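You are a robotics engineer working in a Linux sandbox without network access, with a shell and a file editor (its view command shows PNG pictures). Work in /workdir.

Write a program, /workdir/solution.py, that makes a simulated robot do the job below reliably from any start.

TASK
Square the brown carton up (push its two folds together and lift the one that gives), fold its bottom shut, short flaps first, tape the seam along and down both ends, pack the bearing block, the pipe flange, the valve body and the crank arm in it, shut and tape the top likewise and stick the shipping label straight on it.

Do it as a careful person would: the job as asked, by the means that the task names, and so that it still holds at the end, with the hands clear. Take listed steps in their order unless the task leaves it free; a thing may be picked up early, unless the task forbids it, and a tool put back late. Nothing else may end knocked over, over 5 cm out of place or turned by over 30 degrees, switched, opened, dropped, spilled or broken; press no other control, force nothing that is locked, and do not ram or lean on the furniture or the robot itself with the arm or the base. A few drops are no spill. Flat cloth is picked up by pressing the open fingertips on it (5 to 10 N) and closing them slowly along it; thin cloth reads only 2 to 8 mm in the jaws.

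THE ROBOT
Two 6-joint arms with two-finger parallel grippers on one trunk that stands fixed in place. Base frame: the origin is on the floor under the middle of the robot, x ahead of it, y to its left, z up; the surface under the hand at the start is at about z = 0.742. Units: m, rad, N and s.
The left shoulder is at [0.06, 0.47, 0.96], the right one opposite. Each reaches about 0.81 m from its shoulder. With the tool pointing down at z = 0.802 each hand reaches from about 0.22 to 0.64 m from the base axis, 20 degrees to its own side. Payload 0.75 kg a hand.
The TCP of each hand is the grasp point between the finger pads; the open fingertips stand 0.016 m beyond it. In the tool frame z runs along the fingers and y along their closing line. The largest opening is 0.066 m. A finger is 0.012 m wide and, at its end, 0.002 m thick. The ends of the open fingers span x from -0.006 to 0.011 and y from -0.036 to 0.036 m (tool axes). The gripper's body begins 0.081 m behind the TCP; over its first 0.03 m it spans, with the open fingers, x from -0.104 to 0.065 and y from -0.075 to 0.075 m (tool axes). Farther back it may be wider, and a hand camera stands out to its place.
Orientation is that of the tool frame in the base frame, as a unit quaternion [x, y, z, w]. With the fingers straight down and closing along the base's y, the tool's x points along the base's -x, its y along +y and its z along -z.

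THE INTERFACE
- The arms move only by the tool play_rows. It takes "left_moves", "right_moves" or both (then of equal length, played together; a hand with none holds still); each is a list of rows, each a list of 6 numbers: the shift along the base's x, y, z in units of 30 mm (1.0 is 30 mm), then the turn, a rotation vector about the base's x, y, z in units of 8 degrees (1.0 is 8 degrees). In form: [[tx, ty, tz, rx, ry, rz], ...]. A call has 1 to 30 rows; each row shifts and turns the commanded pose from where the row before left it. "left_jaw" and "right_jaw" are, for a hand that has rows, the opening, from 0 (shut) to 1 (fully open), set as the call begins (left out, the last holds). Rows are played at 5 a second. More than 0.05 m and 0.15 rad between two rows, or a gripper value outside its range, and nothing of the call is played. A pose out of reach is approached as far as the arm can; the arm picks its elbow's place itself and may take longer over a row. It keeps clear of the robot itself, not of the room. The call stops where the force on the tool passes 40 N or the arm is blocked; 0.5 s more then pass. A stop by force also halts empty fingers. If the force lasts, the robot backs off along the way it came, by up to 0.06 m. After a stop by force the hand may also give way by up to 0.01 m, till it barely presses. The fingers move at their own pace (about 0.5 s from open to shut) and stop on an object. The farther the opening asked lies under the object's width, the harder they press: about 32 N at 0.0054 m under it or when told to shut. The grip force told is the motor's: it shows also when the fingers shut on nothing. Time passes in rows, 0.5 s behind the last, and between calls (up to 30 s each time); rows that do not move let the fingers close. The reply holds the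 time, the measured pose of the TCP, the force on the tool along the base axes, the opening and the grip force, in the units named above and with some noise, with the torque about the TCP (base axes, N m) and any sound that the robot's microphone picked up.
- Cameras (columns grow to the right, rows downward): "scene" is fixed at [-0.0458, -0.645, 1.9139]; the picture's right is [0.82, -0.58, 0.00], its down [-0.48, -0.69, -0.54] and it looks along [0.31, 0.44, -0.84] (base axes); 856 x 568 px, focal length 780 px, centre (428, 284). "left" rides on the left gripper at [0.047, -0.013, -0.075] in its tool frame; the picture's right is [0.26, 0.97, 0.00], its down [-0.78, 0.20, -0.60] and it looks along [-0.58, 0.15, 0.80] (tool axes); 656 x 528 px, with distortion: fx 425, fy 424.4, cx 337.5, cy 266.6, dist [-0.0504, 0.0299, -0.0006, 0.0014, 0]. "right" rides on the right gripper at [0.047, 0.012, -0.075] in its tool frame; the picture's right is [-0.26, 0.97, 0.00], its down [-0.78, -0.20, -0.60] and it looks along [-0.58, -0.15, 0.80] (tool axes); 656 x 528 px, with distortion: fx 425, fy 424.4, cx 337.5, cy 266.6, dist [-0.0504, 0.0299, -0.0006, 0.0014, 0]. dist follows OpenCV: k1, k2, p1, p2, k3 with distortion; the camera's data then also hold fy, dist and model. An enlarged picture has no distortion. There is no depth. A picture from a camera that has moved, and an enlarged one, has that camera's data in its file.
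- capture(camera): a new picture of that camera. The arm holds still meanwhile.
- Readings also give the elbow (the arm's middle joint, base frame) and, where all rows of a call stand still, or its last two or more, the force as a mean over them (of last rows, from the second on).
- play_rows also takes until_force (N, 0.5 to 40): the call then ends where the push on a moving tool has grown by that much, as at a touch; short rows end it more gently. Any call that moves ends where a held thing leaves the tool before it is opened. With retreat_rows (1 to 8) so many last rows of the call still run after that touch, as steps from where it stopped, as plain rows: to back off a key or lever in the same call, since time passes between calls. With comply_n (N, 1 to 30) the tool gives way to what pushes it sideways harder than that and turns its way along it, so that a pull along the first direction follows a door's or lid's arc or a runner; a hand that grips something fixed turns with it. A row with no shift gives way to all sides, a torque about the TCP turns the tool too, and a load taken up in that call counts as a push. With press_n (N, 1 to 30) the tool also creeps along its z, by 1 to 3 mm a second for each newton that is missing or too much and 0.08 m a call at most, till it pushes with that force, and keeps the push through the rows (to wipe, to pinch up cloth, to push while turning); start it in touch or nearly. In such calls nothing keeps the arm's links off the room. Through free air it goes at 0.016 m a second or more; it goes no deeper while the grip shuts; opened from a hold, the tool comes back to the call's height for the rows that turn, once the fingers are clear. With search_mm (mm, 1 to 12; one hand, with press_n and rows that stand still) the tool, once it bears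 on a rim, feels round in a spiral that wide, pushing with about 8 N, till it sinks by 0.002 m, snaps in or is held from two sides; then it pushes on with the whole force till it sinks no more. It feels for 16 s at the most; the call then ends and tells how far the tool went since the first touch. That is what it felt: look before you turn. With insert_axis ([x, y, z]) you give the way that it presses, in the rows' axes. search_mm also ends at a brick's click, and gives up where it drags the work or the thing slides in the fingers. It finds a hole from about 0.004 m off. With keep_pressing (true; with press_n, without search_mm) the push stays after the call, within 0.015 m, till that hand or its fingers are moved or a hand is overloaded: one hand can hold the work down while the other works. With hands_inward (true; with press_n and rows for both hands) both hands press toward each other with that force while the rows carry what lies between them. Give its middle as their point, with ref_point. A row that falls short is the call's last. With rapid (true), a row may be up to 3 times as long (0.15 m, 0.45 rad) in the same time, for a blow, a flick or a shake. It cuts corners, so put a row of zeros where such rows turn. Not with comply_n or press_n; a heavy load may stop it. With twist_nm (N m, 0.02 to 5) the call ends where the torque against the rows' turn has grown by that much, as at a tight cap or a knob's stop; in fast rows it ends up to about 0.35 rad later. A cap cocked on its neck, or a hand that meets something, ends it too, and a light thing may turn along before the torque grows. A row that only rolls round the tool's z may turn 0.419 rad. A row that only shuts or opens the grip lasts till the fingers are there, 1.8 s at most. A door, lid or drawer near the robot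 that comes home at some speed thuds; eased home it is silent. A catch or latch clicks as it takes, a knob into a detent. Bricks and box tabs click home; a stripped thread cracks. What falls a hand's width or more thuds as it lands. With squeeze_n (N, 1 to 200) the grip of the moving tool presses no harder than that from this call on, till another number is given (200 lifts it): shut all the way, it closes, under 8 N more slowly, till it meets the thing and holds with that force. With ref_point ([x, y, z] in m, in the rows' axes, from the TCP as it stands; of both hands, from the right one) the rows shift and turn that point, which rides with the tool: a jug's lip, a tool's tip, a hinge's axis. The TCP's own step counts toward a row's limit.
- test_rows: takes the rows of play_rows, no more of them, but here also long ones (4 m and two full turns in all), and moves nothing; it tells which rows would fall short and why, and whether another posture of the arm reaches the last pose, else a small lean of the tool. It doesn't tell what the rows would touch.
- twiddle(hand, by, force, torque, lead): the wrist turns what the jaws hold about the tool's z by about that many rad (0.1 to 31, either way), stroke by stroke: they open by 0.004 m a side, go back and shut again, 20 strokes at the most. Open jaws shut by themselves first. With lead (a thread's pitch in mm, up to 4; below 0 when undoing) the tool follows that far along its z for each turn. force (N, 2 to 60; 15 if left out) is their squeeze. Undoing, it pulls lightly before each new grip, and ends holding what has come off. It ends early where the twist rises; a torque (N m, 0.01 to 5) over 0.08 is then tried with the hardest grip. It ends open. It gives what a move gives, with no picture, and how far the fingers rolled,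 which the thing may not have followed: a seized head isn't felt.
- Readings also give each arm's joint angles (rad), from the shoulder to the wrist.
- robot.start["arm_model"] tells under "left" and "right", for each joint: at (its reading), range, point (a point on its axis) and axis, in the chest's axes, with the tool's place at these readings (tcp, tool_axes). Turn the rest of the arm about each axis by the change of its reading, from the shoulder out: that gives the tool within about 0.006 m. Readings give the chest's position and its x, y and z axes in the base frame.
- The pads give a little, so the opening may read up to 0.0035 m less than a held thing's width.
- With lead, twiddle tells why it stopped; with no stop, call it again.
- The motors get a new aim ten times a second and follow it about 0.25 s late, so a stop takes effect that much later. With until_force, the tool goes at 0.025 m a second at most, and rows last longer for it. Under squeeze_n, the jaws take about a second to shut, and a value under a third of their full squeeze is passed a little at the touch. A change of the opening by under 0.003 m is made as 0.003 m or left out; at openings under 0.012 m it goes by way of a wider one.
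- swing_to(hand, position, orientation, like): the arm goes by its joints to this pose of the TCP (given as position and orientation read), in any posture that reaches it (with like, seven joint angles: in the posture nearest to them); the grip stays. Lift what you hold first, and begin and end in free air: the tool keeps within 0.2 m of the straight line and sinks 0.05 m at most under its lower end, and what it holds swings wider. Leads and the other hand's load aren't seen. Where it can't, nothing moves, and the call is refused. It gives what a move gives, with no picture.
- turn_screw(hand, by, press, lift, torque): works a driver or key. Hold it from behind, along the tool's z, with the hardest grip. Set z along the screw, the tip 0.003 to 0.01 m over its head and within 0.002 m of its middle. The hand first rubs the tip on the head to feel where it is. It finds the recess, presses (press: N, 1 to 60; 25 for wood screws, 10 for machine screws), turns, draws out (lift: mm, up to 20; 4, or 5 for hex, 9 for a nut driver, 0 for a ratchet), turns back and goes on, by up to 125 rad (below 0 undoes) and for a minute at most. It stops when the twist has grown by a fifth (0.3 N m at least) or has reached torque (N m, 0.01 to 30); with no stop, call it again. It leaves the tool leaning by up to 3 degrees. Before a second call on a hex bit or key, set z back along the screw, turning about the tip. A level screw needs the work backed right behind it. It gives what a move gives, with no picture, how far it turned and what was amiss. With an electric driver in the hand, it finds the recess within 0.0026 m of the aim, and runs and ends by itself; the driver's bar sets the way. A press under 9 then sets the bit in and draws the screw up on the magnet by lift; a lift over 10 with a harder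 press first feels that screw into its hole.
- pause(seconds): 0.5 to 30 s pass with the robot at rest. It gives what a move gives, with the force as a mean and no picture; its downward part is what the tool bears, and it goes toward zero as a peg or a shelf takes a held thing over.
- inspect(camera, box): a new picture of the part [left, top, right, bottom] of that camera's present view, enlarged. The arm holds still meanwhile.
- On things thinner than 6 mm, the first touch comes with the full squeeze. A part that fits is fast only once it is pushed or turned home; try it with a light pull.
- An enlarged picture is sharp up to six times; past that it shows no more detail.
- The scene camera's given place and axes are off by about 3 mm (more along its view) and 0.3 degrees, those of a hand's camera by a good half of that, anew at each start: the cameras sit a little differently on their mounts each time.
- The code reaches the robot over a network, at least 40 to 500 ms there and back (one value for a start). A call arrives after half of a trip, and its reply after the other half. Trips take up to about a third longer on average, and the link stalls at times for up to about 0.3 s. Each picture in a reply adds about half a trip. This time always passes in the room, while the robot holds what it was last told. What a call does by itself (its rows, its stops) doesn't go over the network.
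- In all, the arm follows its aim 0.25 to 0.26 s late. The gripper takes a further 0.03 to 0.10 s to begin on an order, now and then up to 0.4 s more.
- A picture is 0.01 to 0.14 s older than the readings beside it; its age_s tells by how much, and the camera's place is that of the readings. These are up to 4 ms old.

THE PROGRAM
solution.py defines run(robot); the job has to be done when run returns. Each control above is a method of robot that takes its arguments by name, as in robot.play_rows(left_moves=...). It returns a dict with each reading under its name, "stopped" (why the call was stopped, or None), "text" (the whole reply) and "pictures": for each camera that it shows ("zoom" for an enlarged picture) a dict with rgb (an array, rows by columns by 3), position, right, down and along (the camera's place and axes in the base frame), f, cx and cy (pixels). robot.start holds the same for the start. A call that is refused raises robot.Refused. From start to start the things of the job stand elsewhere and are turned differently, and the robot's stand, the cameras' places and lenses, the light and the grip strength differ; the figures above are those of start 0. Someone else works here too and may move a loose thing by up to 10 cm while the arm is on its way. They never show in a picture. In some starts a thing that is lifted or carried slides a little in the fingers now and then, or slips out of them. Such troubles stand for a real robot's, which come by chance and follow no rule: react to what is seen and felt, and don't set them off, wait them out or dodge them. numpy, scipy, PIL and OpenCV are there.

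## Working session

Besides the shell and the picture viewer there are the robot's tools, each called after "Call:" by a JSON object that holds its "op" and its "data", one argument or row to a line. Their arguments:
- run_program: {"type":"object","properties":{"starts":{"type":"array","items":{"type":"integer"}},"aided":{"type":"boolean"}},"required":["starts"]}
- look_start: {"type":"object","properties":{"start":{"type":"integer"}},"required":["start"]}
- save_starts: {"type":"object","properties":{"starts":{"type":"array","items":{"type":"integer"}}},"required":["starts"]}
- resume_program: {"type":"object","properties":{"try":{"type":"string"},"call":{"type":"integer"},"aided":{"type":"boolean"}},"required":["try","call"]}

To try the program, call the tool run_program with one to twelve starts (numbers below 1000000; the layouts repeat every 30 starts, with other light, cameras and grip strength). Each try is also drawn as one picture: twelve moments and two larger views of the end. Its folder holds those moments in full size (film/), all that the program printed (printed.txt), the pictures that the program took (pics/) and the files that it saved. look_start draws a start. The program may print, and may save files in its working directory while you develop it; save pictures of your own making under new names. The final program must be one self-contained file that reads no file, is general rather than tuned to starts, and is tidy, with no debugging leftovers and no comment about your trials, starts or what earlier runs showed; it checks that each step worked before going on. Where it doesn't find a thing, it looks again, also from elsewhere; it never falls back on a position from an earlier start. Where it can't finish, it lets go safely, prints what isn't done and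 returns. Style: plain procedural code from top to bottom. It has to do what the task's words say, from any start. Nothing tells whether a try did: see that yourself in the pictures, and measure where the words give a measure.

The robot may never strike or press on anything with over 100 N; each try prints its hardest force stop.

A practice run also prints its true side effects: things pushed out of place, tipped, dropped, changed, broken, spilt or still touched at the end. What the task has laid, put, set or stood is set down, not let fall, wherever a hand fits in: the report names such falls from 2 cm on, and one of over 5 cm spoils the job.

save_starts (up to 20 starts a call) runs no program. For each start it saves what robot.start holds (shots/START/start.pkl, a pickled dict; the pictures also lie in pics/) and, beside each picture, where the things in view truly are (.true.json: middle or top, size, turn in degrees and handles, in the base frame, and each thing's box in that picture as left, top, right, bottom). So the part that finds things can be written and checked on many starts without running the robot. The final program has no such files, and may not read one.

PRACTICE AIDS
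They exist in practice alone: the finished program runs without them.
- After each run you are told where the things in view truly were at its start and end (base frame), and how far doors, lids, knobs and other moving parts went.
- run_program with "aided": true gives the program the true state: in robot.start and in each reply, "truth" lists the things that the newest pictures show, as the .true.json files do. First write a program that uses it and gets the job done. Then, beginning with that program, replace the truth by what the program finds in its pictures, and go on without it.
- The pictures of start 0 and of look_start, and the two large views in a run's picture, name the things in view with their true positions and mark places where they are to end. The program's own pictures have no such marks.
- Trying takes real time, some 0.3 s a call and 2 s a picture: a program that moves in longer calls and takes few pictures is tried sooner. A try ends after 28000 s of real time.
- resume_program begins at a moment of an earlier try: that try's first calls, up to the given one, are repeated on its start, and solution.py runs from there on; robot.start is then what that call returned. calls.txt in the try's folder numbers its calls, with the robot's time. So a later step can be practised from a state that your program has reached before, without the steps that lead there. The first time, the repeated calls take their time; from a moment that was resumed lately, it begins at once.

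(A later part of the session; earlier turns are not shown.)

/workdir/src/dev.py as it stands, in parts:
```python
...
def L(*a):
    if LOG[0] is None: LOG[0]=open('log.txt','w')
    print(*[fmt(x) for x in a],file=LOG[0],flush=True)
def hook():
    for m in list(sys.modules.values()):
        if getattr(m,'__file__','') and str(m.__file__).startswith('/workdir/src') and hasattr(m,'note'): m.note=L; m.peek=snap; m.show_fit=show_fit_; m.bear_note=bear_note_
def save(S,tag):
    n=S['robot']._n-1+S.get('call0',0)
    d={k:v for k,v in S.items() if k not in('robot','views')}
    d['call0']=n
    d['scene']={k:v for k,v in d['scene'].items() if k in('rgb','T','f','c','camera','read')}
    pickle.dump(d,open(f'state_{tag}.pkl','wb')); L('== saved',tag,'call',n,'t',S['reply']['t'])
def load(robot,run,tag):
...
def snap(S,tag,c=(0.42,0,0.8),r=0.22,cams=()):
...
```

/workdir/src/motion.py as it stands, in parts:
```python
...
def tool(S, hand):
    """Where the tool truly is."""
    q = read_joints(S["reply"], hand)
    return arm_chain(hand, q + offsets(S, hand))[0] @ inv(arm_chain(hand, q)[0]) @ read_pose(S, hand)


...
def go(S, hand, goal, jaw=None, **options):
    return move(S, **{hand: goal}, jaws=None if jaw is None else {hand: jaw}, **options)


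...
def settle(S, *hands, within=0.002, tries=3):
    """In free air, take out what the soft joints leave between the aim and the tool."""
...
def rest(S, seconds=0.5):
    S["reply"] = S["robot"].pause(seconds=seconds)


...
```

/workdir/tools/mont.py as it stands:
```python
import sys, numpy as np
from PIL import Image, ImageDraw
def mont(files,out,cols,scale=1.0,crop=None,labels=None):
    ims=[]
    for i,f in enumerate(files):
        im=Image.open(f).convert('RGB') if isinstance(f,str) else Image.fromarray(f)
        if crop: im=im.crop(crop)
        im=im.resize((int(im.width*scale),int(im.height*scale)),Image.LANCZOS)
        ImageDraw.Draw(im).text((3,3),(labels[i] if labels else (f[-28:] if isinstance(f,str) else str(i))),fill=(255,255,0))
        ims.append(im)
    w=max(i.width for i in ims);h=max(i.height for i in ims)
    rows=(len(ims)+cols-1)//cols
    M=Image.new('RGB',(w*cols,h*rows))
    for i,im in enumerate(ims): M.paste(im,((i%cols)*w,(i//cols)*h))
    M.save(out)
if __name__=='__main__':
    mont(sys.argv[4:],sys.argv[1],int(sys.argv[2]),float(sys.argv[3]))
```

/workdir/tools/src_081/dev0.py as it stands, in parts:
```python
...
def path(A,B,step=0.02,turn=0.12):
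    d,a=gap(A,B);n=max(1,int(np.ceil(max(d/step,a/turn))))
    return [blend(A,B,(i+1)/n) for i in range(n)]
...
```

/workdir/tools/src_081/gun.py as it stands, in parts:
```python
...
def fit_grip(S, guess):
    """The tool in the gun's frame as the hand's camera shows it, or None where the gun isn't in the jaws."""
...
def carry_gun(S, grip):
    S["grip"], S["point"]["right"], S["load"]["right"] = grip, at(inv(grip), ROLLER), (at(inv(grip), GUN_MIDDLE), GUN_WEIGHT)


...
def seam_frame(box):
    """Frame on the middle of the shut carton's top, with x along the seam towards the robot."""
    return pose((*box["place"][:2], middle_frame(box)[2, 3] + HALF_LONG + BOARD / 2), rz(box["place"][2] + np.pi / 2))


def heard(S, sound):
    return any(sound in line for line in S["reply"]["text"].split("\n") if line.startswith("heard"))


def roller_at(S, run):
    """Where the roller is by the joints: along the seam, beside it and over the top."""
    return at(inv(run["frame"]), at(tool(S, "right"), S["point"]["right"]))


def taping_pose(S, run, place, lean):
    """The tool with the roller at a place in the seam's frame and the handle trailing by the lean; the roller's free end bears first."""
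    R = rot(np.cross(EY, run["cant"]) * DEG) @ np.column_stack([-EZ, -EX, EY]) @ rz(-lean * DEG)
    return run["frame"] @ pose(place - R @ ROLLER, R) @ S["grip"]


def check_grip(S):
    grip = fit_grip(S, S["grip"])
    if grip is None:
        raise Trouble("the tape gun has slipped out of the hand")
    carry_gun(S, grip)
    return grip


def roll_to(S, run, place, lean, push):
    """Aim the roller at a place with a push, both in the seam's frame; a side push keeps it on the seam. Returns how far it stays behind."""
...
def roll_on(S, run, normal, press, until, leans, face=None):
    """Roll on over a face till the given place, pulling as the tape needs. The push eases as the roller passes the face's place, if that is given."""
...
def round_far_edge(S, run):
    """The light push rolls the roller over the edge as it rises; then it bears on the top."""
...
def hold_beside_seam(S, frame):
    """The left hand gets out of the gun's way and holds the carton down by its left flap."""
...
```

```bash
cd /workdir; cat src/flaps.py src/carton.py
```

```text
from things import *

# ---------------------------------------------------------------- folding the upper flaps of the standing carton

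LONG_FLAP = {"left": "back", "right": "front"}
CREASE_MOMENT = {"left": 0.20, "right": 0.20, "front": 0.29, "back": 0.29}
SPRING_BACK, OVERBENT = 57 * DEG, 143
HOLD_OPENING, HOLD_PLACE, HOLD_FORCE = 0.036, -0.064, 14.0


def crease(box, wall, angle=0.0):
    """Frame on an upper flap's crease: x along it, -y out to the flap's tip, z out of its inner face."""
    return front_frame(box) @ flap_frame(wall_frames(box["fold"]), wall, -1, angle)


def flap_angle(box, wall):
    return box["flaps"].get((wall, -1), 0.0) / DEG


def with_flaps(box, degrees, *walls):
    return box | {"flaps": box["flaps"] | {(wall, -1): degrees * DEG for wall in walls}}


def solids_without(box, *walls):
    keep = [3 * k + n for k, wall in enumerate(WALLS) for n in range(3) if n != 1 or wall not in walls]
    return box_solids(box)[keep]


def room_for(T, others, opening=0.0):
    return clearance(at(T, hand_solids(opening)), others)


def over_carton(box, ahead, aside, twist):
    """Tool axes with the fingers down and the wrist leant to the carton's far end and to its left; untwisted, the jaws close across it."""
    return rz(box["place"][2] - np.pi / 2) @ rot((-aside, ahead, 0)) @ rz(twist) @ axes(-EZ, EY)


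def bending_step(box, wall, R, face, degrees, out, along=0.0, off=0.0, opening=0.0):
    """The pose at which the fingers just touch a flap's outer (-1) or inner (1) face, and the push that holds it at that angle.

    Open jaws straddle the flap and bear on it with their hind finger."""
    frame = crease(box, wall, degrees * DEG)
    hind = face * np.sign(R[:, 1] @ crease(box, wall)[:3, 2])
    T = tip_pose(at(frame, (along, -out, 0)) - hind * opening / 2 * R[:, 1], R)
    ends = at(inv(frame) @ T, hand_solids(opening)[[int(hind < 0)] if opening else [0, 1]])
    points = (ends[:, ::2, None] + np.linspace(0, 1, 25)[:, None] * (ends[:, 1::2] - ends[:, ::2])[:, :, None]).reshape(-1, 3)
    touch = min(points[points[:, 1] > -FLAP], key=lambda p: face * p[2])
    bent = np.clip(-face * (degrees - flap_angle(box, wall)) * DEG / SPRING_BACK, 0, 1)
    away = (BOARD / 2 - face * touch[2]) * frame[:3, 2] + off * crease(box, wall, max(degrees, 0) * DEG)[:3, 2]
    return shifted(T, face * away), face * frame[:3, 2] * CREASE_MOMENT[wall] * bent / touch[1]


def remembering(make):
    """The same function of an array, keeping its last result."""
    last = {}

    def made(x):
        if last.get("x") is not x:
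            last.update(x=x, result=make(x))
        return last["result"]
    return made


def come_to_flaps(S, steps, jaws, up):
    """Both hands come down from above to their first steps."""
    above = {hand: eased(hand, shifted(steps[hand][0][0], up * EZ)) for hand in HANDS}
    travel(S, **above, floor=at(above["right"], TIP)[2], jaws=jaws)
    settle(S, *HANDS, within=0.005, tries=1)
    peek(S, "above")
    move(S, *(steps[hand][0][0] for hand in HANDS), step=0.02)
    settle(S, *HANDS)
    peek(S, "start")


def short_flap_steps(box, x, marks):
    """Both hands' steps for their leans and twists, first and last, and their place on the flaps."""
    steps = {}
    for hand, (first, last) in zip(HANDS, x[:12].reshape(2, 2, 3)):
        steps[hand] = [bending_step(box, hand, over_carton(box, *(first + np.clip((a - 60) / 80, 0, 1) * (last - first))), -1, a, x[13], SIDE[hand] * x[12], off)
                       for a, off in marks]
    return steps


def plan_short_flaps(box):
    others, angles = solids_without(box, "left", "right"), (0, 50, 80, 110, OVERBENT)
    poses = remembering(lambda x: {hand: [T for T, _ in steps] for hand, steps in short_flap_steps(box, x, [(a, 0.0) for a in angles]).items()})

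    def gripping(x):
        normals = np.abs([crease(box, hand, angles[k] * DEG)[:3, 2] @ poses(x)[hand][k][:3, :3] for hand in HANDS for k in (2, 4)])
        return [(x[13] - 0.03) / 0.004, (0.05 - x[13]) / 0.004, (0.6 - normals[:, 0].max()) / 0.1, (0.85 - normals[:, 1].max()) / 0.08,
                (0.6 - np.abs(np.diff(x[:12].reshape(2, 2, 3), axis=1)).max()) / 0.1]

    starts = [np.append(vec(*turns) * DEG, (along, 0.035)) for *turns, along in (
        (-25, 9, 288, 0, 13, 265, 3, 3, 274, -2, 14, 273, 0.034), (-28, 5, 92, -1, -7, 92, -8, -10, 91, 0, -8, 86, -0.011),
        (-25, 1, 248, 0, -3, 271, 8, -17, 67, -1, -9, 88, 0.022), (-23, 0, 274, 1, 3, 269, 4, -19, 289, 0, -6, 269, 0.037))]
    x, score = climb(starts, [0.06, 0.06, 0.12] * 4 + [0.006, 0.002], gripping, lambda x: [ease(hand, poses(x)[hand])[0] / 0.5 for hand in HANDS],
                     lambda x: [room_for(T, others) / 0.008 for hand in HANDS for T in poses(x)[hand][2:]],
                     lambda x: [room_for(A, at(B, hand_solids(0.0))) / 0.015 for A, B in zip(poses(x)["left"][1:], poses(x)["right"][1:])])
    note("short plan", score, x[:12] / DEG, x[12:])
    return x


def fold_short_flaps(S, box):
    """The hands fold a short flap each, against one another, and bend it far in, since it springs back."""
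    x, first = plan_short_flaps(box), min(flap_angle(box, hand) for hand in HANDS)
    steps = short_flap_steps(box, x, [(first, 0.018), (first, 0.003)] + [(a, 0.0) for a in range(OVERBENT, int(first) + 5, -11)[::-1]] + [(OVERBENT, 0.0)] * 3)
    come_to_flaps(S, steps, {hand: 0.0 for hand in HANDS}, 0.085)
    bear_along(S, {hand: steps[hand][1:] for hand in HANDS})
    peek(S, "bent")
    rest(S, 10)
    note("reached", [at(inv(crease(box, hand)), tip(S, hand)) for hand in HANDS])
    steps = short_flap_steps(with_flaps(box, 85, *HANDS), x, [(125, 0.0), (108, 0.0), (90, 0.002), (75, 0.01)])
    bear_along(S, steps, most=0.0)
    move(S, *(shifted(S["aim"][hand], 0.10 * EZ) for hand in HANDS), step=0.02)
    peek(S, "free")


def left_flap_step(box, x, degrees, out=FLAP - HOLD_OPENING / 2, off=0.0):
    """The left jaws straddle their flap, so that they end with a finger on each long flap."""
    return bending_step(box, "back", over_carton(box, x[0], 0, x[1]), -1, degrees, out - min(degrees, 0) / 5000, -HOLD_PLACE, off, HOLD_OPENING)


def right_flap_step(box, x, degrees, off=0.0):
    return bending_step(box, "front", over_carton(box, *x[2:5]), -1, degrees, x[5] - min(degrees, 0) / 3000, HOLD_PLACE + x[6], off * (1.3 - min(degrees, 0) / 30))


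def plan_long_flaps(box):
    poses = remembering(lambda x: {"left": [left_flap_step(box, x, *mark)[0] for mark in ((flap_angle(box, "back"), 0.025, 0.01), (10, 0.025), (60,), (90,))],
                                   "right": [right_flap_step(box, x, *mark)[0] for mark in ((flap_angle(box, "front"), 0.01), (60,), (90,), (90,))]})
    starts = [np.append(vec(-45, left, 10, -40, right) * DEG, (0.04, 0.004)) for left in (0, 180) for right in range(0, 360, 45)]
    x, score = climb(starts, (0, 0, 0.08, 0.08, 0.15, 0.002, 0.003),
                     lambda x: [(x[5] - 0.034) / 0.006, (0.014 - abs(x[6])) / 0.007, (0.62 - abs(poses(x)["right"][-1][2, 0])) / 0.1, (0.95 - np.hypot(*x[2:4])) / 0.1],
                     lambda x: [ease(hand, poses(x)[hand])[0] / 0.5 for hand in HANDS],
                     lambda x: [room_for(A, at(B, hand_solids(0.0)), HOLD_OPENING) / 0.012 for A, B in zip(poses(x)["left"][1:], poses(x)["right"][1:])])
    note("long plan", score, x[:5] / DEG, x[5:])
    return x


def angles_up_to(first, last):
    return np.linspace(first, last, max(2, int((last - first) / 11)) + 1)[1:]


def fold_long_flaps(S, box):
    """The right hand folds its flap against the left one, low on the other flap; then it holds the carton down, and the left hand folds and holds both."""
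    x, left, right = plan_long_flaps(box), flap_angle(box, "back"), flap_angle(box, "front")
    steps = {"left": [left_flap_step(box, x, left, 0.025, off) for off in (0.011, 0.001)], "right": [right_flap_step(box, x, right, off) for off in (0.011, 0.001)]}
    stops = [left_flap_step(box, x, degrees, 0.025) for degrees in np.arange(left, max(left, 0) + 15)]
    for degrees in (*angles_up_to(right, 90), 90):
        steps["right"].append(right_flap_step(box, x, degrees))
        steps["left"].append(next((stop for stop in stops if np.hypot(*stop[1][:2]) >= 0.8 * np.hypot(*steps["right"][-1][1][:2])), stops[-1]))
    come_to_flaps(S, steps, {"left": HOLD_OPENING, "right": 0.0}, 0.085)
    bear_along(S, {hand: steps[hand][1:] for hand in HANDS}, most=4.0)
    S["push"] = {"left": np.zeros(3), "right": -HOLD_FORCE * EZ}
    move(S, [left_flap_step(box, x, left, *mark)[0] for mark in ((0.025, 0.004), (FLAP - HOLD_OPENING / 2, 0.004))], S["aim"]["right"], step=0.008)
    peek(S, "right down")
    bear_along(S, {"left": [left_flap_step(box, x, degrees) for degrees in (*angles_up_to(left, 90), 90)]}, most=4.0)
    S["push"] = {"left": -HOLD_FORCE * EZ, "right": np.zeros(3)}
    move(S, [S["aim"]["left"]] * 3, S["aim"]["right"])
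    go(S, "right", shifted(S["aim"]["right"], 0.06 * EZ - 0.04 * S["aim"]["right"][:3, 2]), step=0.015)
    note("held", lag(S, "left") * 1000)
    peek(S, "held")


def splaying_steps(box, x, shares):
    steps = {}
    for hand, turn in zip(HANDS, x.reshape(2, 3)):
        first = flap_angle(box, LONG_FLAP[hand])
        steps[hand] = [bending_step(box, LONG_FLAP[hand], over_carton(box, *turn), 1, first - share * (80 + first), 0.054, off=off) for share, off in shares]
    return steps


def splay_long_flaps(S, box):
    """Bend the long flaps outward, to make room for the hand."""
    poses = remembering(lambda x: {hand: [T for T, _ in steps] for hand, steps in splaying_steps(box, x, [(0, 0.01), (1, 0.0)]).items()})
    starts = [vec(0, 10, left, 0, -10, right) * DEG for left in (90, -90) for right in (90, -90)]
    x, score = climb(starts, [0.06, 0.06, 0.12] * 2, lambda x: [ease(hand, poses(x)[hand])[0] / 0.5 for hand in HANDS],
                     lambda x: [room_for(poses(x)[hand][0], solids_without(box, "front", "back")) / 0.01 for hand in HANDS],
                     lambda x: room_for(poses(x)["left"][0], at(poses(x)["right"][0], hand_solids(0.0))) / 0.02)
    note("splay plan", score, x / DEG)
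    steps = splaying_steps(box, x, [(0, 0.01)] + [(share, 0.0) for share in np.linspace(0, 1, 7)] + [(1, 0.0)])
    come_to_flaps(S, steps, {hand: 0.0 for hand in HANDS}, 0.055)
    bear_along(S, {hand: steps[hand][1:] for hand in HANDS}, most=3.0)
    peek(S, "splayed")
    S["push"] = {hand: np.zeros(3) for hand in HANDS}
    move(S, *([steps[hand][5][0], steps[hand][3][0], shifted(steps[hand][1][0], 0.06 * EZ)] for hand in HANDS), step=0.015)
    peek(S, "free")
from survey import *

# ---------------------------------------------------------------- finding the carton in any stance

FLAP_KEYS = [(wall, end) for end in (-1, 1) for wall in WALLS]
SHUT = np.pi / 2


def carton_state(stance, x, y, yaw, fold=np.pi / 2, flaps=None):
    return {"stance": stance, "place": vec(x, y, yaw), "fold": fold, "flaps": dict(flaps or {})}


def middle_frame(box):
    """Frame in the middle between the walls, with the axes of the carton's own."""
    x, y, yaw = box["place"]
    tip_, z = {"lying": (0.0, BOARD + WIDTH / 2 * np.sin(box["fold"])), "bottom up": (-np.pi / 2, HALF_LONG + FLAP),
               "upright": (-np.pi / 2, HALF_LONG + BOARD / 2)}[box["stance"]]
    return pose((x, y, MAT_Z + z), rz(yaw - np.pi / 2) @ rot(EX * tip_))


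def front_frame(box):
    return middle_frame(box) @ pose(-WIDTH / 2 * vec(np.cos(box["fold"]), 0, np.sin(box["fold"])))


def box_solids(box):
    return carton_solids(front_frame(box), box["fold"], box["flaps"])


def surface_points(solids, count=5):
    """Points spread through a set of blocks."""
    share = np.random.default_rng(0).uniform(0.04, 0.96, (len(solids), count * count, 3))
    return (solids[:, :1] + np.einsum("kni,kij->knj", share, solids[:, [4, 2, 1]] - solids[:, :1])).reshape(-1, 3)


def best_place(views, name, points, centre, shifts, turns):
    """The shift and turn about the centre that put the most of the points on the colour in all views, and that share."""
    best = (-1.0, None, None)
    for turn in turns:
        moved = ((points - centre) @ rz(turn).T + centre)[None] + shifts[:, None]
        total = 0.0
        for view in views:
            known = np.where(view["hidden"] > 0, np.float32(0.6), colour(view, name))
            total = total + sample(cv2.copyMakeBorder(known, 1, 1, 1, 1, cv2.BORDER_CONSTANT, value=0.5), project(view, moved) + 1).mean(1)
        total = total / len(views) - 0.05 * np.linalg.norm(shifts, axis=1) - 0.01 * abs(turn)
        best = max(best, (total.max(), shifts[np.argmax(total)], turn), key=lambda b: b[0])
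    return best[1], best[2], best[0]


def shift_grid(span, step):
    line = np.arange(-round(span / step), round(span / step) + 1) * step
    return np.array([(x, y, 0.0) for x in line for y in line])


def searched(box, views):
    """The carton moved to where the views show its colour."""
    shift, turn, _ = best_place(views, "card", surface_points(box_solids(box), 3), middle_frame(box)[:3, 3], shift_grid(0.13, 0.013), np.arange(-40, 41, 8) * DEG)
    return box | {"place": box["place"] + (*shift[:2], turn)}


def fit_carton(S, box, views, loose=(), fold_spread=0.1):
    """Fit the carton's place, the angle of its walls and of the loose flaps. Returns it and the share of its outline that agrees."""
    def state(x):
        return carton_state(box["stance"], *x[:4], box["flaps"] | dict(zip(loose, x[4:])))

    start = np.concatenate([box["place"], [box["fold"]], [box["flaps"].get(key, 0.0) for key in loose]])
    sigma = np.concatenate([vec(0.03, 0.03, 0.15, fold_spread), np.full(len(loose), 0.3)])
    x, _, counts = fit_outlines(S, lambda x: [("card", box_solids(state(x)))], start, sigma, views, (30, 20, 12, 8, 5, 4), 8)
    return state(x), counts[:, 1].sum() / max(counts[:, 0].sum(), 60)


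def lookout(hand, target, swing=0.0, distance=0.40):
    """A pose on the hand's own side from which its camera sees the target."""
    bearing = np.arctan2(*(target - shoulder(hand))[1::-1]) + swing
    return viewing_pose(hand, target, distance, leaning(15 * DEG, bearing, bearing + np.pi / 2))


def find_carton(S, *guesses, hands=HANDS, loose=(), fold_spread=0.1):
    """Look at the carton with these hands and the scene camera, from other places too if the first pictures don't settle it."""
    best = (guesses[0], 0.0)
    for swing in (0.0, 25 * DEG, -20 * DEG):
        target = middle_frame(best[0] if best[1] > 0.4 else guesses[0])[:3, 3]
        travel(S, **{hand: lookout(hand, target, SIDE[hand] * swing) for hand in hands}, floor=1.03, jaws={hand: JAW for hand in hands})
        rest(S)
        views = [look(S, hand) for hand in hands] + [look_closely(S, target + block((-0.17, -0.2, -0.1), (0.17, 0.2, 0.14)))]
        for moved in (lambda guess: guess, lambda guess: searched(guess, views), lambda guess: guess | {"place": best[0]["place"]}):
            if best[1] < 0.82:
                best = max([best] + [fit_carton(S, moved(guess), views, loose, fold_spread) for guess in guesses], key=lambda fit: fit[1])
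        note("carton is", best[0]["stance"], best[0]["place"][:2], np.round(vec(best[0]["place"][2], best[0]["fold"], *(best[0]["flaps"][key] for key in loose)) / DEG, 1), round(best[1], 2))
        show_fit(views, [("card", box_solids(best[0]))])
        if best[1] > 0.65:
            break
    if best[1] < 0.45:
        raise Trouble("the carton can't be made out")
    S["box"] = best[0]
    return best[0]


# ---------------------------------------------------------------- standing the carton on end


def roof_grip(box, along, rolled):
    """The fingers reach over the upper long flap and pinch the wall behind its crease."""
    return front_frame(box) @ wall_frames(box["fold"])["back"] @ pose((along, -HALF_LONG - 0.001, -BOARD / 2), axes(EY, -EZ if rolled else EZ))


def standing_poses(box, goal, along, rolled):
    """The hand's way from the lying carton's roof to where the carton stands with that end up."""
    first, last = roof_grip(box, along, rolled), roof_grip(goal | {"fold": box["fold"]}, along, rolled)
    pitch, yaw = -np.pi / 2 * middle_frame(box)[:3, 0], goal["place"][2] - box["place"][2]
    poses = [shifted(first, -0.115 * first[:3, 2] + 0.10 * EZ), shifted(first, -0.115 * first[:3, 2]), first, shifted(first, 0.05 * EZ)]
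    for s in np.linspace(0, 1, 9)[1:]:
        drop = (2 * HALF_LONG + FLAP) * np.sin(s * np.pi / 2) + (WIDTH + BOARD) * np.cos(s * np.pi / 2)
        p = first[:3, 3] + s * (last[:3, 3] - first[:3, 3])
        poses.append(pose((p[0], p[1], MAT_Z + drop + 0.05), rz(s * s * yaw) @ rot(s * pitch) @ first[:3, :3]))
    return poses + [last, shifted(last, 0.11 * EZ)]


def stand_on_end(S, box, goal):
    """Take the lying carton by its roof and stand it up with its near end on top. Returns whether it stayed in the hand."""
    ways = [(hand, standing_poses(box, goal | {"place": goal["place"] - (0, 0, back)}, along, rolled))
            for hand in HANDS for back in (0, np.pi) for along in (0, -0.05, 0.05) for rolled in (False, True)]
    hand, poses = max(ways, key=lambda way: min(0.7, ease(*way)[0]))
    note("stand", hand, ease(hand, poses)[0])
    other = HANDS[1 - HANDS.index(hand)]
    travel(S, **{hand: poses, other: parked(other)}, floor=0.96, jaws={hand: 0.05})
    go(S, hand, poses[1])
    settle(S, hand)
    go(S, hand, poses[2], step=0.015)
    settle(S, hand, within=0.003)
    peek(S, "in")
    note("width", set_jaw(S, hand, 0.0, 5))
    go(S, hand, poses[3], step=0.012)
    peek(S, "up")
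    go(S, hand, poses[4:8], step=0.02, turn=0.1)
    peek(S, "half")
    go(S, hand, poses[8:-2], step=0.02, turn=0.1)
    note("width", width(S, hand))
    go(S, hand, shifted(poses[-2], 0.012 * EZ), step=0.012)
    settle(S, hand)
    peek(S, "over")
    feel(S, hand, -EZ, 0.024, behind=0.002)
    note("down", lag(S, hand), tool(S, hand)[:3, 3] - poses[-2][:3, 3])
    peek(S, "down")
    set_jaw(S, hand, 0.035)
    go(S, hand, shifted(S["aim"][hand], 0.115 * EZ), step=0.02)
    peek(S, "free")


# ---------------------------------------------------------------- turning the carton over between two hands

SIDE_GRIP = vec(0, 0.034, 0)


def bearing_of(v):
    return np.arctan2(v[1], v[0])


def flipping_frames(box, goal, sense):
    """Frames on the line between the hands, as the carton goes up, over and down, with the share of the turn."""
    start, end = middle_frame(box) @ pose(SIDE_GRIP), middle_frame(goal) @ pose(-SIDE_GRIP)
    corners = block((-LENGTH / 2, -HALF_LONG - BOARD, 0), (LENGTH / 2 + BOARD, HALF_LONG + FLAP, 0)) - SIDE_GRIP
    frames = []
    for s in np.linspace(0, 1, 15):
        R = rz(s * (goal["place"][2] - box["place"][2])) @ start[:3, :3] @ rz(sense * s * np.pi)
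        p = start[:3, 3] + s * (end[:3, 3] - start[:3, 3])
        frames.append((pose((p[0], p[1], MAT_Z + 0.022 - (corners @ R[2]).min()), R), s))
    return [(start, 0.0)] + frames + [(pose(end[:3, 3], frames[-1][0][:3, :3]), 1.0)]


def inward_of(hand, T):
    return -SIDE[hand] * T[:3, 2]


def side_poses(hand, frames, tilt, aside, closing, turning):
    """A hand's fingertips on its long wall all the way: two of them that turn with the carton, or both as one pivot."""
    poses = []
    for T, s in frames:
        inward = inward_of(hand, T)
        if turning:
            across = T[:3, :3] @ vec(np.cos(closing), np.sin(closing), 0)
            down = T[:3, :3] @ vec(-np.sin(closing), np.cos(closing), 0) * np.sign(np.cos(closing))
            roll = tilt * np.cos(s * np.pi) + aside
            R = axes(np.cos(roll) * inward + np.sin(roll) * down, across)
        else:
            R = leaning(np.pi / 2 - tilt, bearing_of(inward) + aside, bearing_of(inward) + aside + closing)
        poses.append(tip_pose(T[:3, 3] - inward * (WIDTH / 2 + BOARD + 0.005 * abs(R[:, 0] @ inward)), R))
    return poses


def obstacles(S, *but):
    """Blocks round the things that lie on the bench."""
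    return np.concatenate([solids for name, solids in S["solids"].items() if name not in but])


def room_over_bench(S, T, opening=0.0):
    """How far the hand keeps from the bench and from the things on it."""
    solids = at(T, hand_solids(opening))
    lowest = solids[2:, :, 2].min()
    return lowest - MAT_Z if lowest > 0.85 else min(lowest - MAT_Z, clearance(solids, obstacles(S)))


def plan_side(S, hand, frames, turning):
    def room(poses):
        worst = 1.0
        for k in (0, -1, -3, -5, 3):
            body, T, inward = at(poses[k], hand_solids(0.0)[2:].reshape(-1, 3)), frames[k][0], inward_of(hand, frames[k][0])
            off = (T[:3, 3] - body) @ inward - WIDTH / 2 - BOARD
            worst = min(worst, off.min() / 0.02, room_over_bench(S, shifted(poses[k], -0.01 * inward), JAW * turning) / 0.025)
        return worst

    def square_on(poses):
        return (0.45 - max(abs(T[:3, 0] @ inward_of(hand, F)) for T, (F, _) in zip(poses, frames))) / 0.03

    turns = [(t, a, c) for t, a in ((20, 0), (20, 4), (20, -4), (24, 0)) for c in (0, 180, 20, 200, -20, 160)] if turning else [
        (t, a, c) for a in (0, 20, -20, 35, -35) for t in (35, 45, 25) for c in (0, 180, 30, 210, -30, 150, 60, 240, -60, 120, 90, -90)]
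    return best_of((side_poses(hand, frames, *vec(*turn) * DEG, turning) for turn in turns), square_on, lambda poses: ease(hand, poses[::2])[0] / 0.7, room)


def plan_turn_over(S, box, goal):
    plans = []
    for sense in (1, -1):
        frames = flipping_frames(box, goal, sense)
        for turner in HANDS:
            sides = {hand: plan_side(S, hand, frames, hand == turner) for hand in HANDS}
            plans.append((min(side[1] for side in sides.values()), turner, frames, {hand: side[0] for hand, side in sides.items()}))
            note("turn over", sense, turner, [side[1] for side in sides.values()])
    return max(plans, key=lambda plan: plan[0])


def carry_between(S, frames, poses, turner=None, force=6.0):
    """Squeeze the carton between the hands and take it through the frames. Returns whether it stayed between them."""
    def apart(k, out, up=0.0):
        return [shifted(poses[hand][k], up * EZ - out * inward_of(hand, frames[k][0])) for hand in HANDS]

    def squeeze(k, newton):
        S["push"] = {hand: newton * inward_of(hand, frames[k][0]) for hand in HANDS}

    def held():
        note("span", np.linalg.norm(tip(S, "left") - tip(S, "right")) - WIDTH - 2 * BOARD, lag(S, "left")[:3] * 1000, lag(S, "right")[:3] * 1000)
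        return abs(np.linalg.norm(tip(S, "left") - tip(S, "right")) - WIDTH - 2 * BOARD) < 0.016

    travel(S, *apart(0, 0.045, 0.12), floor=0.96, jaws={hand: JAW * (hand == turner) for hand in HANDS})
    move(S, *apart(0, 0.03, 0.01))
    move(S, *apart(0, 0.012), step=0.01)
    settle(S, *HANDS)
    move(S, *apart(0, 0.0), step=0.004)
    squeeze(0, force)
    follow(S, *([T] * 4 for T in apart(0, 0.0)))
    peek(S, "held")
    for k in range(1, len(frames)):
        kept = held()
        if not kept:
            break
        squeeze(k, force)
        move(S, *apart(k, 0.0, -0.004 * (turner is not None and k == len(frames) - 1)), step=0.008, turn=0.08)
    squeeze(k, 0.0)
    move(S, *(shifted(S["aim"][hand], -0.015 * inward_of(hand, frames[k][0]) + 0.008 * EZ) for hand in HANDS), step=0.005)
    peek(S, "down")
    move(S, *(shifted(S["aim"][hand], 0.13 * EZ - 0.04 * inward_of(hand, frames[k][0])) for hand in HANDS))
    return kept


def turn_over(S, box, goal):
    _, turner, frames, poses = plan_turn_over(S, box, goal)
    return carry_between(S, frames, poses, turner)


def shift_carton(S, box, goal):
    """Slide the standing carton to a better place between the two hands."""
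    level = pose((0, -0.03 * (box["stance"] == "upright"), 0))
    first, last = middle_frame(box) @ level, middle_frame(goal) @ level
    frames = [(blend(first, last, s), s) for s in np.linspace(0, 1, 6)]
    sides = {hand: plan_side(S, hand, frames, False) for hand in HANDS}
    note("shift", [side[1] for side in sides.values()])
    return carry_between(S, frames, {hand: side[0] for hand, side in sides.items()})
```

```bash
cd /workdir; sed -n '/== saved long1/,$p' runs/085_start1/log.txt | grep -v "^glide\|^bear\|^spot" | cut -c1-200 | tail -110
```

```text
== saved long1 call 227 t 397.8
cpu 1.4
raise 0.4276
swung [0.419, 0.007, 0.868] 148.0 90 fbf=90.3 kbf=90.4 kw=92.4 lbf=90.8 rbf=93.3 rw=87.6
stood [0.419, 0.007, 0.868] 148.0 90 fbf=90.3 kbf=90.4 kw=92.4 lbf=90.8 rbf=93.3 rw=87.6
grip [-0.7178, -0.5862, 6.2773] [-0.2947, 3.6874, -0.2138] 35.3126 [[3.7, 277, 135], [3.4, 273, 132], [4.1, 281, 131]]
beside [0.419, 0.007, 0.868] 148.0 90 fbf=90.3 kbf=90.4 kw=92.3 lbf=90.8 rbf=93.3 rw=87.6
r -125 -54 L0 P 1.5 -0.2 0.0 lag 3 -2 -1
r -125 -54 L0 P 3.3 -0.3 0.0 lag -8 -1 1 rip
r -125 -41 L0 P 3.3 -0.1 1.0 lag -10 1 -1
r -125 -29 L-1 P 3.3 -0.0 0.8 lag -10 1 0
r -125 -16 L-2 P 3.3 -0.1 0.8 lag -10 -1 -1
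r -125 -4 L-3 P 3.3 0.3 0.7 lag -15 4 -6
r -125 1 L-3 P 3.1 0.4 -0.4 lag -16 1 -2
r -125 6 L-3 P 2.8 0.4 -1.0 lag -18 -1 1 snap, rip
r -125 11 L-3 P 2.6 0.4 -0.7 lag -21 0 -0
r -125 14 L-3 P 2.4 0.3 -0.7 lag -18 -1 1
r -111 11 L-3 P 0.5 0.0 -3.5 lag -2 -3 3
r -97 8 L-3 P 0.4 -0.3 -5.0 lag 13 -3 0
r -85 8 L-3 P 1.6 -0.2 -5.0 lag -12 1 -1 rip
r -73 8 L-3 P 0.5 -0.2 -5.0 lag -2 -0 -1
r -61 9 L-3 P 0.3 -0.3 -5.0 lag 3 -1 0
r -48 9 L-3 P 0.5 -0.5 -5.0 lag -0 -2 -0 rip
r -36 9 L-3 P 0.5 -0.6 -5.0 lag -1 -2 -0 rip
r -24 9 L-3 P 0.4 -0.6 -5.0 lag 2 -1 -0
r -12 9 L-3 P 0.6 -0.6 -5.0 lag 0 -2 -0 rip
r 0 9 L-3 P 0.6 -0.6 -5.0 lag -1 -1 -0 rip
middle [0.419, 0.007, 0.868] 148.0 90 fbf=90.3 kbf=90.4 kw=92.3 lbf=91 rbf=93.3 rw=87.7
grip [-1.7506, -0.3667, -0.3002] [-0.1396, -0.1267, -0.2868] 35.4379 [[-0.1, 277, 125], [-0.5, 277, 121], [0.1, 275, 119]]
r 16 7 L-4 P 0.5 -0.6 -5.0 lag -1 -1 -0 rip
r 28 8 L-6 P 0.4 -0.6 -5.0 lag -0 -1 -0
r 41 8 L-7 P 0.4 -0.6 -5.0 lag 2 -1 -1 rip
r 53 8 L-9 P 0.6 -0.6 -5.0 lag -2 -1 -1 rip
r 66 8 L-10 P 0.4 -0.6 -5.0 lag -1 0 -1
r 78 9 L-12 P 0.2 -0.5 -5.0 lag 2 0 -1 rip
r 91 9 L-14 P 0.5 -0.4 -5.0 lag -1 1 -1
r 95 10 L-22 P -0.0 0.0 -4.0 lag 1 2 -2
r 97 9 L-31 P -0.0 0.0 -4.1 lag 1 1 -3 rip
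r 100 9 L-40 P -0.0 0.0 -4.5 lag 1 2 -4
r 103 9 L-48 P -0.0 0.0 -4.5 lag -2 1 -3
r 106 8 L-57 P -0.0 0.0 -4.5 lag -3 1 -1
r 109 8 L-66 P -0.0 0.0 -4.4 lag -3 3 1
r 118 7 L-66 P 0.0 -0.0 -3.7 lag 1 -1 1
r 125 2 L-66 P 0.0 0.0 -3.0 lag 1 0 -1
r 126 -4 L-66 P -2.0 -0.0 -2.3 lag 8 -0 -7
edge [0.417, 0.01, 0.868] 145.0 90 fbf=90.3 ftf=1.6 kbf=90.4 kw=92.4 lbf=90.8 lw=87.6 rbf=93.3 rw=87.6
r 118 -8 L-66 P -3.0 -0.0 -3.0 lag 22 -2 -10
r 113 -19 L-66 P -3.0 0.0 -4.8 lag 19 1 -9
r 108 -30 L-66 P -3.0 0.0 -6.4 lag 18 1 -5
r 104 -41 L-66 P -3.0 0.0 -7.0 lag 16 0 -4
r 99 -53 L-66 P -3.0 0.0 -7.0 lag 15 1 -7
near [0.417, 0.01, 0.868] 145.0 90 fbf=90.3 ftf=1.6 kbf=90.4 kw=92.4 lbf=90.8 lw=87.6 rbf=93.3 rw=87.6
r 83 -45 L-56 P -2.5 0.0 -7.0 lag 14 1 -2
r 83 -45 L-51 P -2.5 0.0 -7.0 lag 17 0 -4
r 83 -45 L-46 P -2.5 0.0 -7.0 lag 20 1 -7
r 83 -45 L-41 P -2.5 0.0 -7.0 lag 23 0 -10
r 83 -45 L-36 P -2.5 0.0 -7.0 lag 27 1 -13 snap
r 118 -45 L-36 P 0.0 0.0 0.0 lag 11 4 -15
off [0.418, 0.02, 0.868] 147.0 90 fbf=90.3 ftf=1.8 kbf=90.4 kw=92.4 lbf=90.8 lw=87.6 rbf=93.3 rw=87.6
rips [-168.0, -114.0, -86.0, -49.0, -37.0, -12.0, 0.0, 16.0, 41.0, 54.0, 79.0, 98.0]
grip [-4.307, 0.1528, -4.4383] [0.6134, -15.9417, 1.4063] 51.3799 [[-15.9, 404, 197], [-16.3, 401, 196], [4.5, 285, 47]]
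lay 0.3472
nose [0.418, 0.02, 0.868] 147.0 90 fbf=90.3 ftf=1.8 kbf=90.4 kw=92.4 lbf=90.8 lw=87.6 rbf=93.3 rw=87.6
laid [0.4126, 0.238, 1.0131, -0.341, -2.0397, -3.9269]
laid [0.418, 0.02, 0.868] 147.0 90 fbf=90.3 ftf=1.8 kbf=90.4 kw=92.4 lbf=90.8 lw=87.6 rbf=93.3 rw=87.6
carton is bottom up [0.3724, -0.0463] [57.5, 87.7, 89.2, 86.3] 0.87
taped [0.418, 0.02, 0.868] 147.0 90 fbf=90.3 ftf=1.8 kbf=90.4 kw=92.4 lbf=90.8 lw=87.6 rbf=93.3 rw=87.6
taped False
== saved tape1 call 325 t 557.9
cpu 3.8
```

```bash
cd /workdir; cat runs/076_start8/log.txt | grep -v "^glide\|^bear\|^spot" | cut -c1-160 | tail -75; ls runs/085_start1/s_*
```

```text
grip [1.6124, 0.2148, 1.6074] [0.1667, -2.494, -0.0364] 41.4941 [[-2.8, 362, 130], [-3.2, 371, 129], [-2.5, 374, 131]]
    [[[0.567, -0.102, 0.931], 72.0, 90]] [0.5717, -0.104, 0.9282] [[0.406, 0.04, 0.794]]
r -125 -60 L0 P 1.5 0.0 0.0 lag 2 0 -0
r -125 -60 L0 P 3.3 -0.3 0.0 lag -4 -3 1 rip
r -125 -49 L0 P 3.3 -0.3 1.0 lag -8 0 -0 snap, rip
r -125 -38 L-1 P 3.3 -0.2 0.9 lag -8 0 1 rip
r -125 -26 L-1 P 3.3 -0.1 1.1 lag -9 1 -1
r -125 -15 L-2 P 3.3 -0.1 1.0 lag -9 -0 0
r -125 -4 L-3 P 3.3 0.0 1.1 lag -9 1 -2 rip
r -125 1 L-3 P 3.1 0.6 0.8 lag -16 6 -6
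r -125 6 L-3 P 2.8 0.6 -0.6 lag -18 3 -2
r -125 11 L-3 P 2.6 0.6 -1.1 lag -18 2 -0
r -125 14 L-3 P 2.4 0.6 -1.1 lag -20 0 2
r -111 11 L-3 P 0.5 0.5 -3.5 lag -3 -1 -0
r -96 11 L-3 P 0.4 -0.2 -5.0 lag 14 -7 1 rip
r -84 10 L-3 P 1.7 0.0 -5.0 lag -15 2 -1 rip
r -72 11 L-3 P 0.3 0.0 -5.0 lag -3 0 -0
r -60 11 L-3 P 0.1 -0.2 -5.0 lag 5 -2 -0
r -48 11 L-3 P 0.5 -0.1 -5.0 lag 0 0 0 rip
r -36 11 L-3 P 0.5 -0.1 -5.0 lag 1 0 -0 rip
r -24 11 L-3 P 0.6 -0.0 -5.0 lag 1 0 0
r -12 11 L-3 P 0.6 0.0 -5.0 lag -0 1 -0 rip
r 0 11 L-3 P 0.6 0.0 -5.0 lag 0 0 -0 rip
grip [0.1979, 0.2393, -0.7759] [-0.4115, -3.4242, -0.1308] 44.9186 [[-4.0, 406, 174], [-4.6, 414, 179], [-3.4, 400, 185]]
r 17 11 L-4 P 0.6 -0.0 -5.0 lag -3 -1 1
r 30 11 L-6 P 0.4 -0.1 -5.0 lag 2 -1 0 rip
r 42 11 L-7 P 0.6 -0.3 -5.0 lag -1 -1 -0 rip
r 54 11 L-9 P 0.5 -0.3 -5.0 lag 0 -0 -0
r 66 11 L-10 P 0.5 -0.2 -5.0 lag 0 1 -0 rip
r 79 11 L-12 P 0.5 -0.2 -5.0 lag -1 0 -0 rip
r 91 11 L-14 P 0.4 -0.2 -5.0 lag -1 -0 -0
r 95 11 L-22 P -0.0 0.0 -4.0 lag -0 0 -1 rip
r 98 11 L-31 P -0.0 -0.0 -3.8 lag -0 -0 -2
r 100 10 L-40 P -0.0 0.0 -3.9 lag 1 1 -2
r 103 10 L-48 P -0.0 0.0 -4.1 lag 1 1 -2
r 106 10 L-57 P -0.0 0.0 -4.5 lag -1 1 -2
r 109 9 L-66 P -0.0 0.0 -4.5 lag -2 1 -0
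r 118 8 L-66 P 0.0 -0.0 -4.2 lag 2 -1 1
r 125 3 L-66 P 0.0 -0.0 -3.0 lag -8 -3 9
r 126 -3 L-66 P -2.0 -0.0 -0.2 lag -0 -4 -1 rip
    [[[0.147, 0.019, 0.943], -7.0, 94]] [0.1536, 0.0159, 0.9467] [[0.406, 0.043, 0.794]]
grip [-2.7559, -0.0308, 3.0295] [-0.0698, -11.6629, 0.9897] 56.5809 [[-11.7, 456, 85], [-13.4, 467, 75], [2.8, 374, 42]]
r 126 -12 L-66 P -3.0 -0.0 -0.5 lag 3 -4 -5
r 125 -23 L-66 P -3.0 -0.0 -1.4 lag 2 -5 -2 rip
r 123 -33 L-66 P -3.0 -0.0 -1.8 lag 1 -4 -1 rip
r 122 -44 L-66 P -3.0 -0.0 -2.0 lag 1 -4 -2 snap, rip
r 122 -54 L-66 P -3.0 -0.0 -2.3 lag 1 -2 -4
    [[[0.155, 0.026, 0.894], -7.0, 91]] [0.1605, 0.0217, 0.8982] [[0.406, 0.042, 0.794]]
grip [5.8481, -0.1092, 2.8479] [-0.0444, -14.7892, 0.0748] 59.7082 [[-13.7, 478, 45], [-14.8, 486, 50], [10.0, 338, 18]]
r 121 -51 L-56 P -2.5 -0.0 -2.9 lag 2 -6 6 rip
r 121 -51 L-51 P -2.5 -0.0 -2.9 lag 2 -7 7 snap
r 156 -51 L-51 P 0.0 -0.0 0.0 lag 4 -2 -1
    [[[0.2, -0.005, 1.04], -2.0, 93]] [0.2077, -0.0106, 1.0437] [[0.402, 0.051, 0.794]]
grip [-1.9345, 0.1972, 2.5336] [-0.0808, -14.8553, 0.1149] 59.7745 [[-14.3, 477, 118], [-14.9, 487, 119], [10.0, 343, 25]]
== saved cut call 682 t 965.3
grip [-1.3237, -0.0496, 2.4029] [-0.0783, -13.4429, 0.398] 58.3624 [[-13.8, 479, 179], [-13.9, 448, 165], [-13.4, 481, 182]]
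lay 0.422
laid [0.1131, 0.0163, -1.5127, 6.1854, -3.9292, 1.3236]
carton fit [0.3805, -0.0241] 72.312 88.6613 [] 0.8757
== saved taped call 697 t 995.1
1.0 [0.5537, -0.1332, 0.9422] [-0.1228, 0.6964, -0.7071] [0.7363, 0.5417, 0.4056]
runs/085_start1/s_020_above.png
runs/085_start1/s_021_start.png
runs/085_start1/s_022_bent.png
runs/085_start1/s_023_free.png
runs/085_start1/s_024_above.png
runs/085_start1/s_025_start.png
runs/085_start1/s_026_right down.png
runs/085_start1/s_027_held.png
runs/085_start1/s_028_long.png
runs/085_start1/s_029_swung.png
runs/085_start1/s_030_stood.png
runs/085_start1/s_031_beside.png
runs/085_start1/s_032_middle.png
runs/085_start1/s_033_edge.png
runs/085_start1/s_034_near.png
runs/085_start1/s_035_off.png
runs/085_start1/s_036_nose.png
runs/085_start1/s_037_laid.png
runs/085_start1/s_038_taped.png
```

```bash
cd /workdir/runs/085_start1; python3 /workdir/tools/mont.py /tmp/m.png 2 0.9 s_031_beside.png s_032_middle.png s_033_edge.png s_034_near.png
```

```text
(no output)
```

View /tmp/m.png

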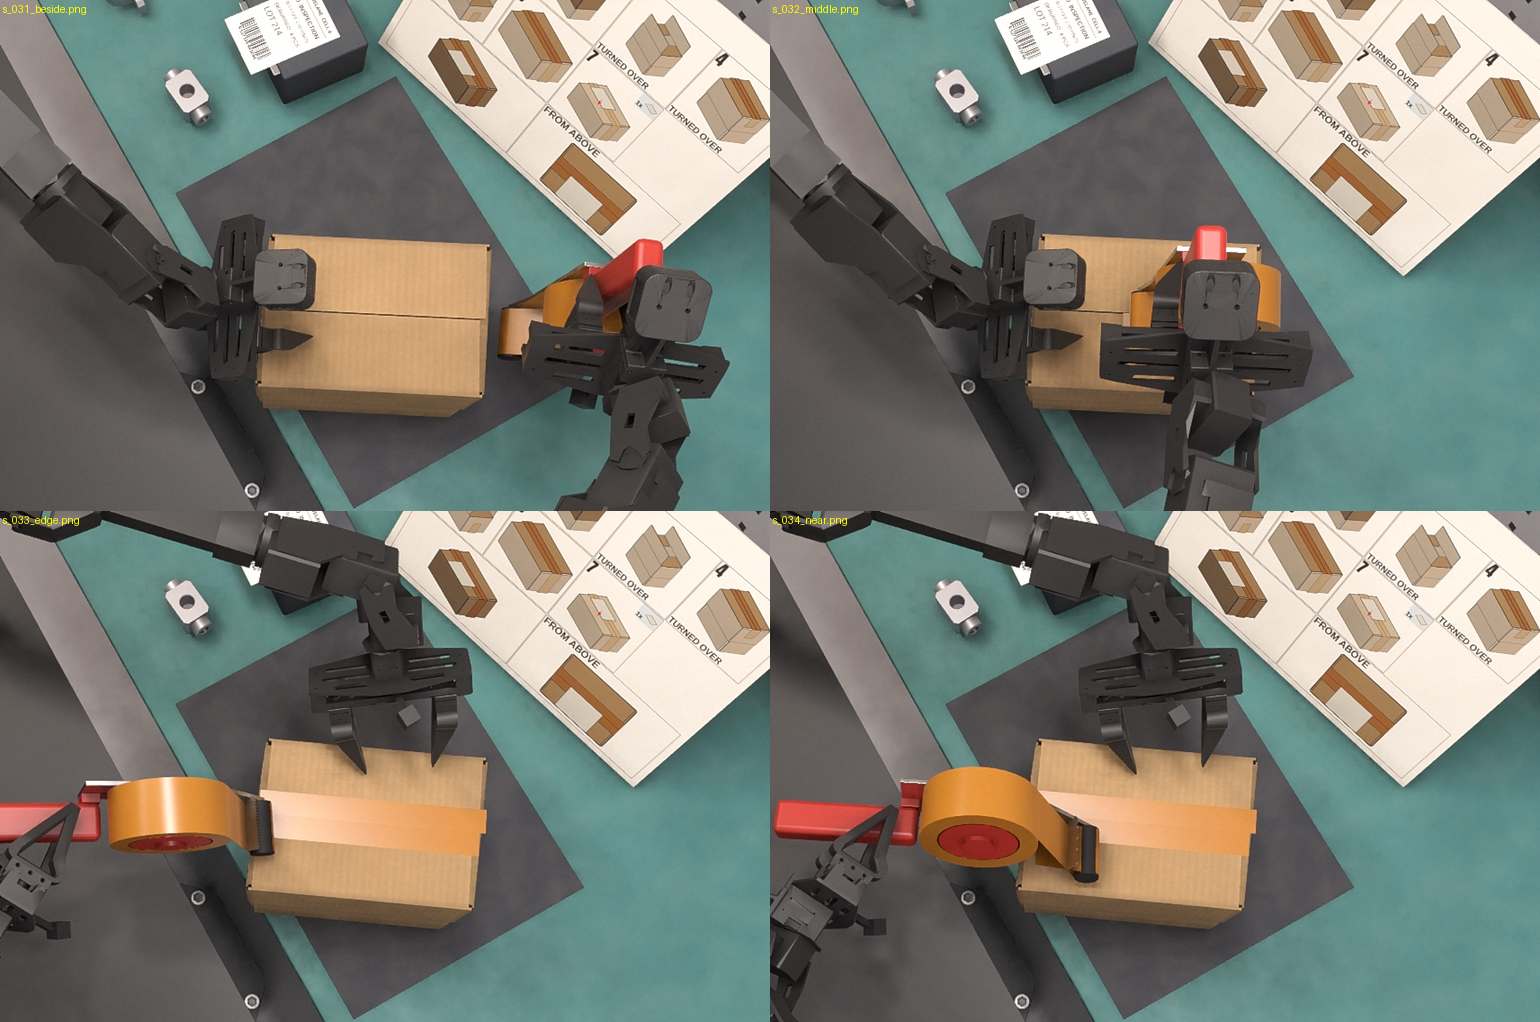

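```bash
cd /workdir
cat > solution.py <<'E'
import sys; sys.path[:0]=['/workdir/src','/workdir/tools']
from main import *
from dev import *
hook()
def where(S,run,tag,pic=True):
    rest(S); g=fit_grip(S,S['grip']); G=inv(run['frame'])@tool(S,'right')@inv(g)
    L('  >',tag,'roller',(at(G,ROLLER)*1000).round(0),'axis',(G[:3,2]/DEG).round(1)[::2],'lean',round(np.arctan2(G[0,0],-G[2,0])/DEG,1))
    if pic: snap(S,tag,c=at(run['frame'],(END,0,0)),r=.12)
    return g
def run(robot):
    S=load(robot,'087_start1','gun')
    box=S['box']
    run, start = {"frame": seam_frame(box), "cant": FAR_CANT, "drag": 1.0, "aside": 0.0, "rips": []}, vec(-END - 0.035, 0, -0.054)
    go(S, "right", [taping_pose(S, run, start * vec(1, 0, 0), 0), taping_pose(S, run, start, 0)], step=0.015)
    settle(S, "right")
    go(S, "right", taping_pose(S, run, start + 0.017 * EX, 0), step=0.005)
    for press in (2.0, 4.5):
        roll_to(S, run, start + 0.023 * EX, 0, press * EX)
    roll_on(S, run, EX, 4.5, -0.008, (0, -3), -END - ROLLER_RADIUS)
    where(S,run,'far',False)
    round_far_edge(S, run)
    where(S,run,'faredge',False)
    roll_on(S, run, -EZ, 5.0, 0.0, (-3, -3))
    hold_beside_seam(S, run["frame"])
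    check_grip(S); save(S,'mid')
    roll_on(S, run, -EZ, 5.0, END - 0.022, (-3, -14))
    where(S,run,'end')
    start=roller_at(S,run)
    for k,share in enumerate(np.linspace(0, 1, 7)[1:]):
        run["cant"], run["aside"] = TOP_CANT - share ** 2 * 5*EX, 0.0
        roll_to(S, run, vec(start[0] + share * (END - 0.004 - start[0]), 0, start[2] + 0.002 * share), -14 + share * (NEAR_LEAN + 14), -(4.5-3*share) * EZ)
        if k%2: where(S,run,'lean%d'%k,k==5)
    run['cant']=-5*EX
    for x,z in ((.010,.013),(.021,.008)): roll_to(S,run,vec(END+x,0,z),NEAR_LEAN,np.zeros(3))
    carry_gun(S,where(S,run,'out'))
    go(S,'right',taping_pose(S,run,vec(END+.021,0,-.008),NEAR_LEAN),step=.007); settle(S,'right')
    where(S,run,'down')
    for press in (1.5,3.5): roll_to(S,run,vec(END+ROLLER_RADIUS,0,-.009),NEAR_LEAN,-press*EX)
    where(S,run,'on')
    run['drag']=0.5
    roll_on(S, run, -EX, 3.5, 0.053, (NEAR_LEAN, NEAR_LEAN),-END-ROLLER_RADIUS)
    where(S,run,'low')
    place = roller_at(S, run) * vec(1, 0, 1)
    for lean in range(-56, -20, 5):
        roll_to(S, run, place, lean, -2.5 * EX - run["drag"] * EZ)
        if heard(S, "snap") and not heard(S, "rip"):
            break
    roll_to(S, run, place + 0.035 * EX, lean, np.zeros(3))
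    where(S,run,'cut')
E
python3 -c "import solution"
```

```text
(no output)
```

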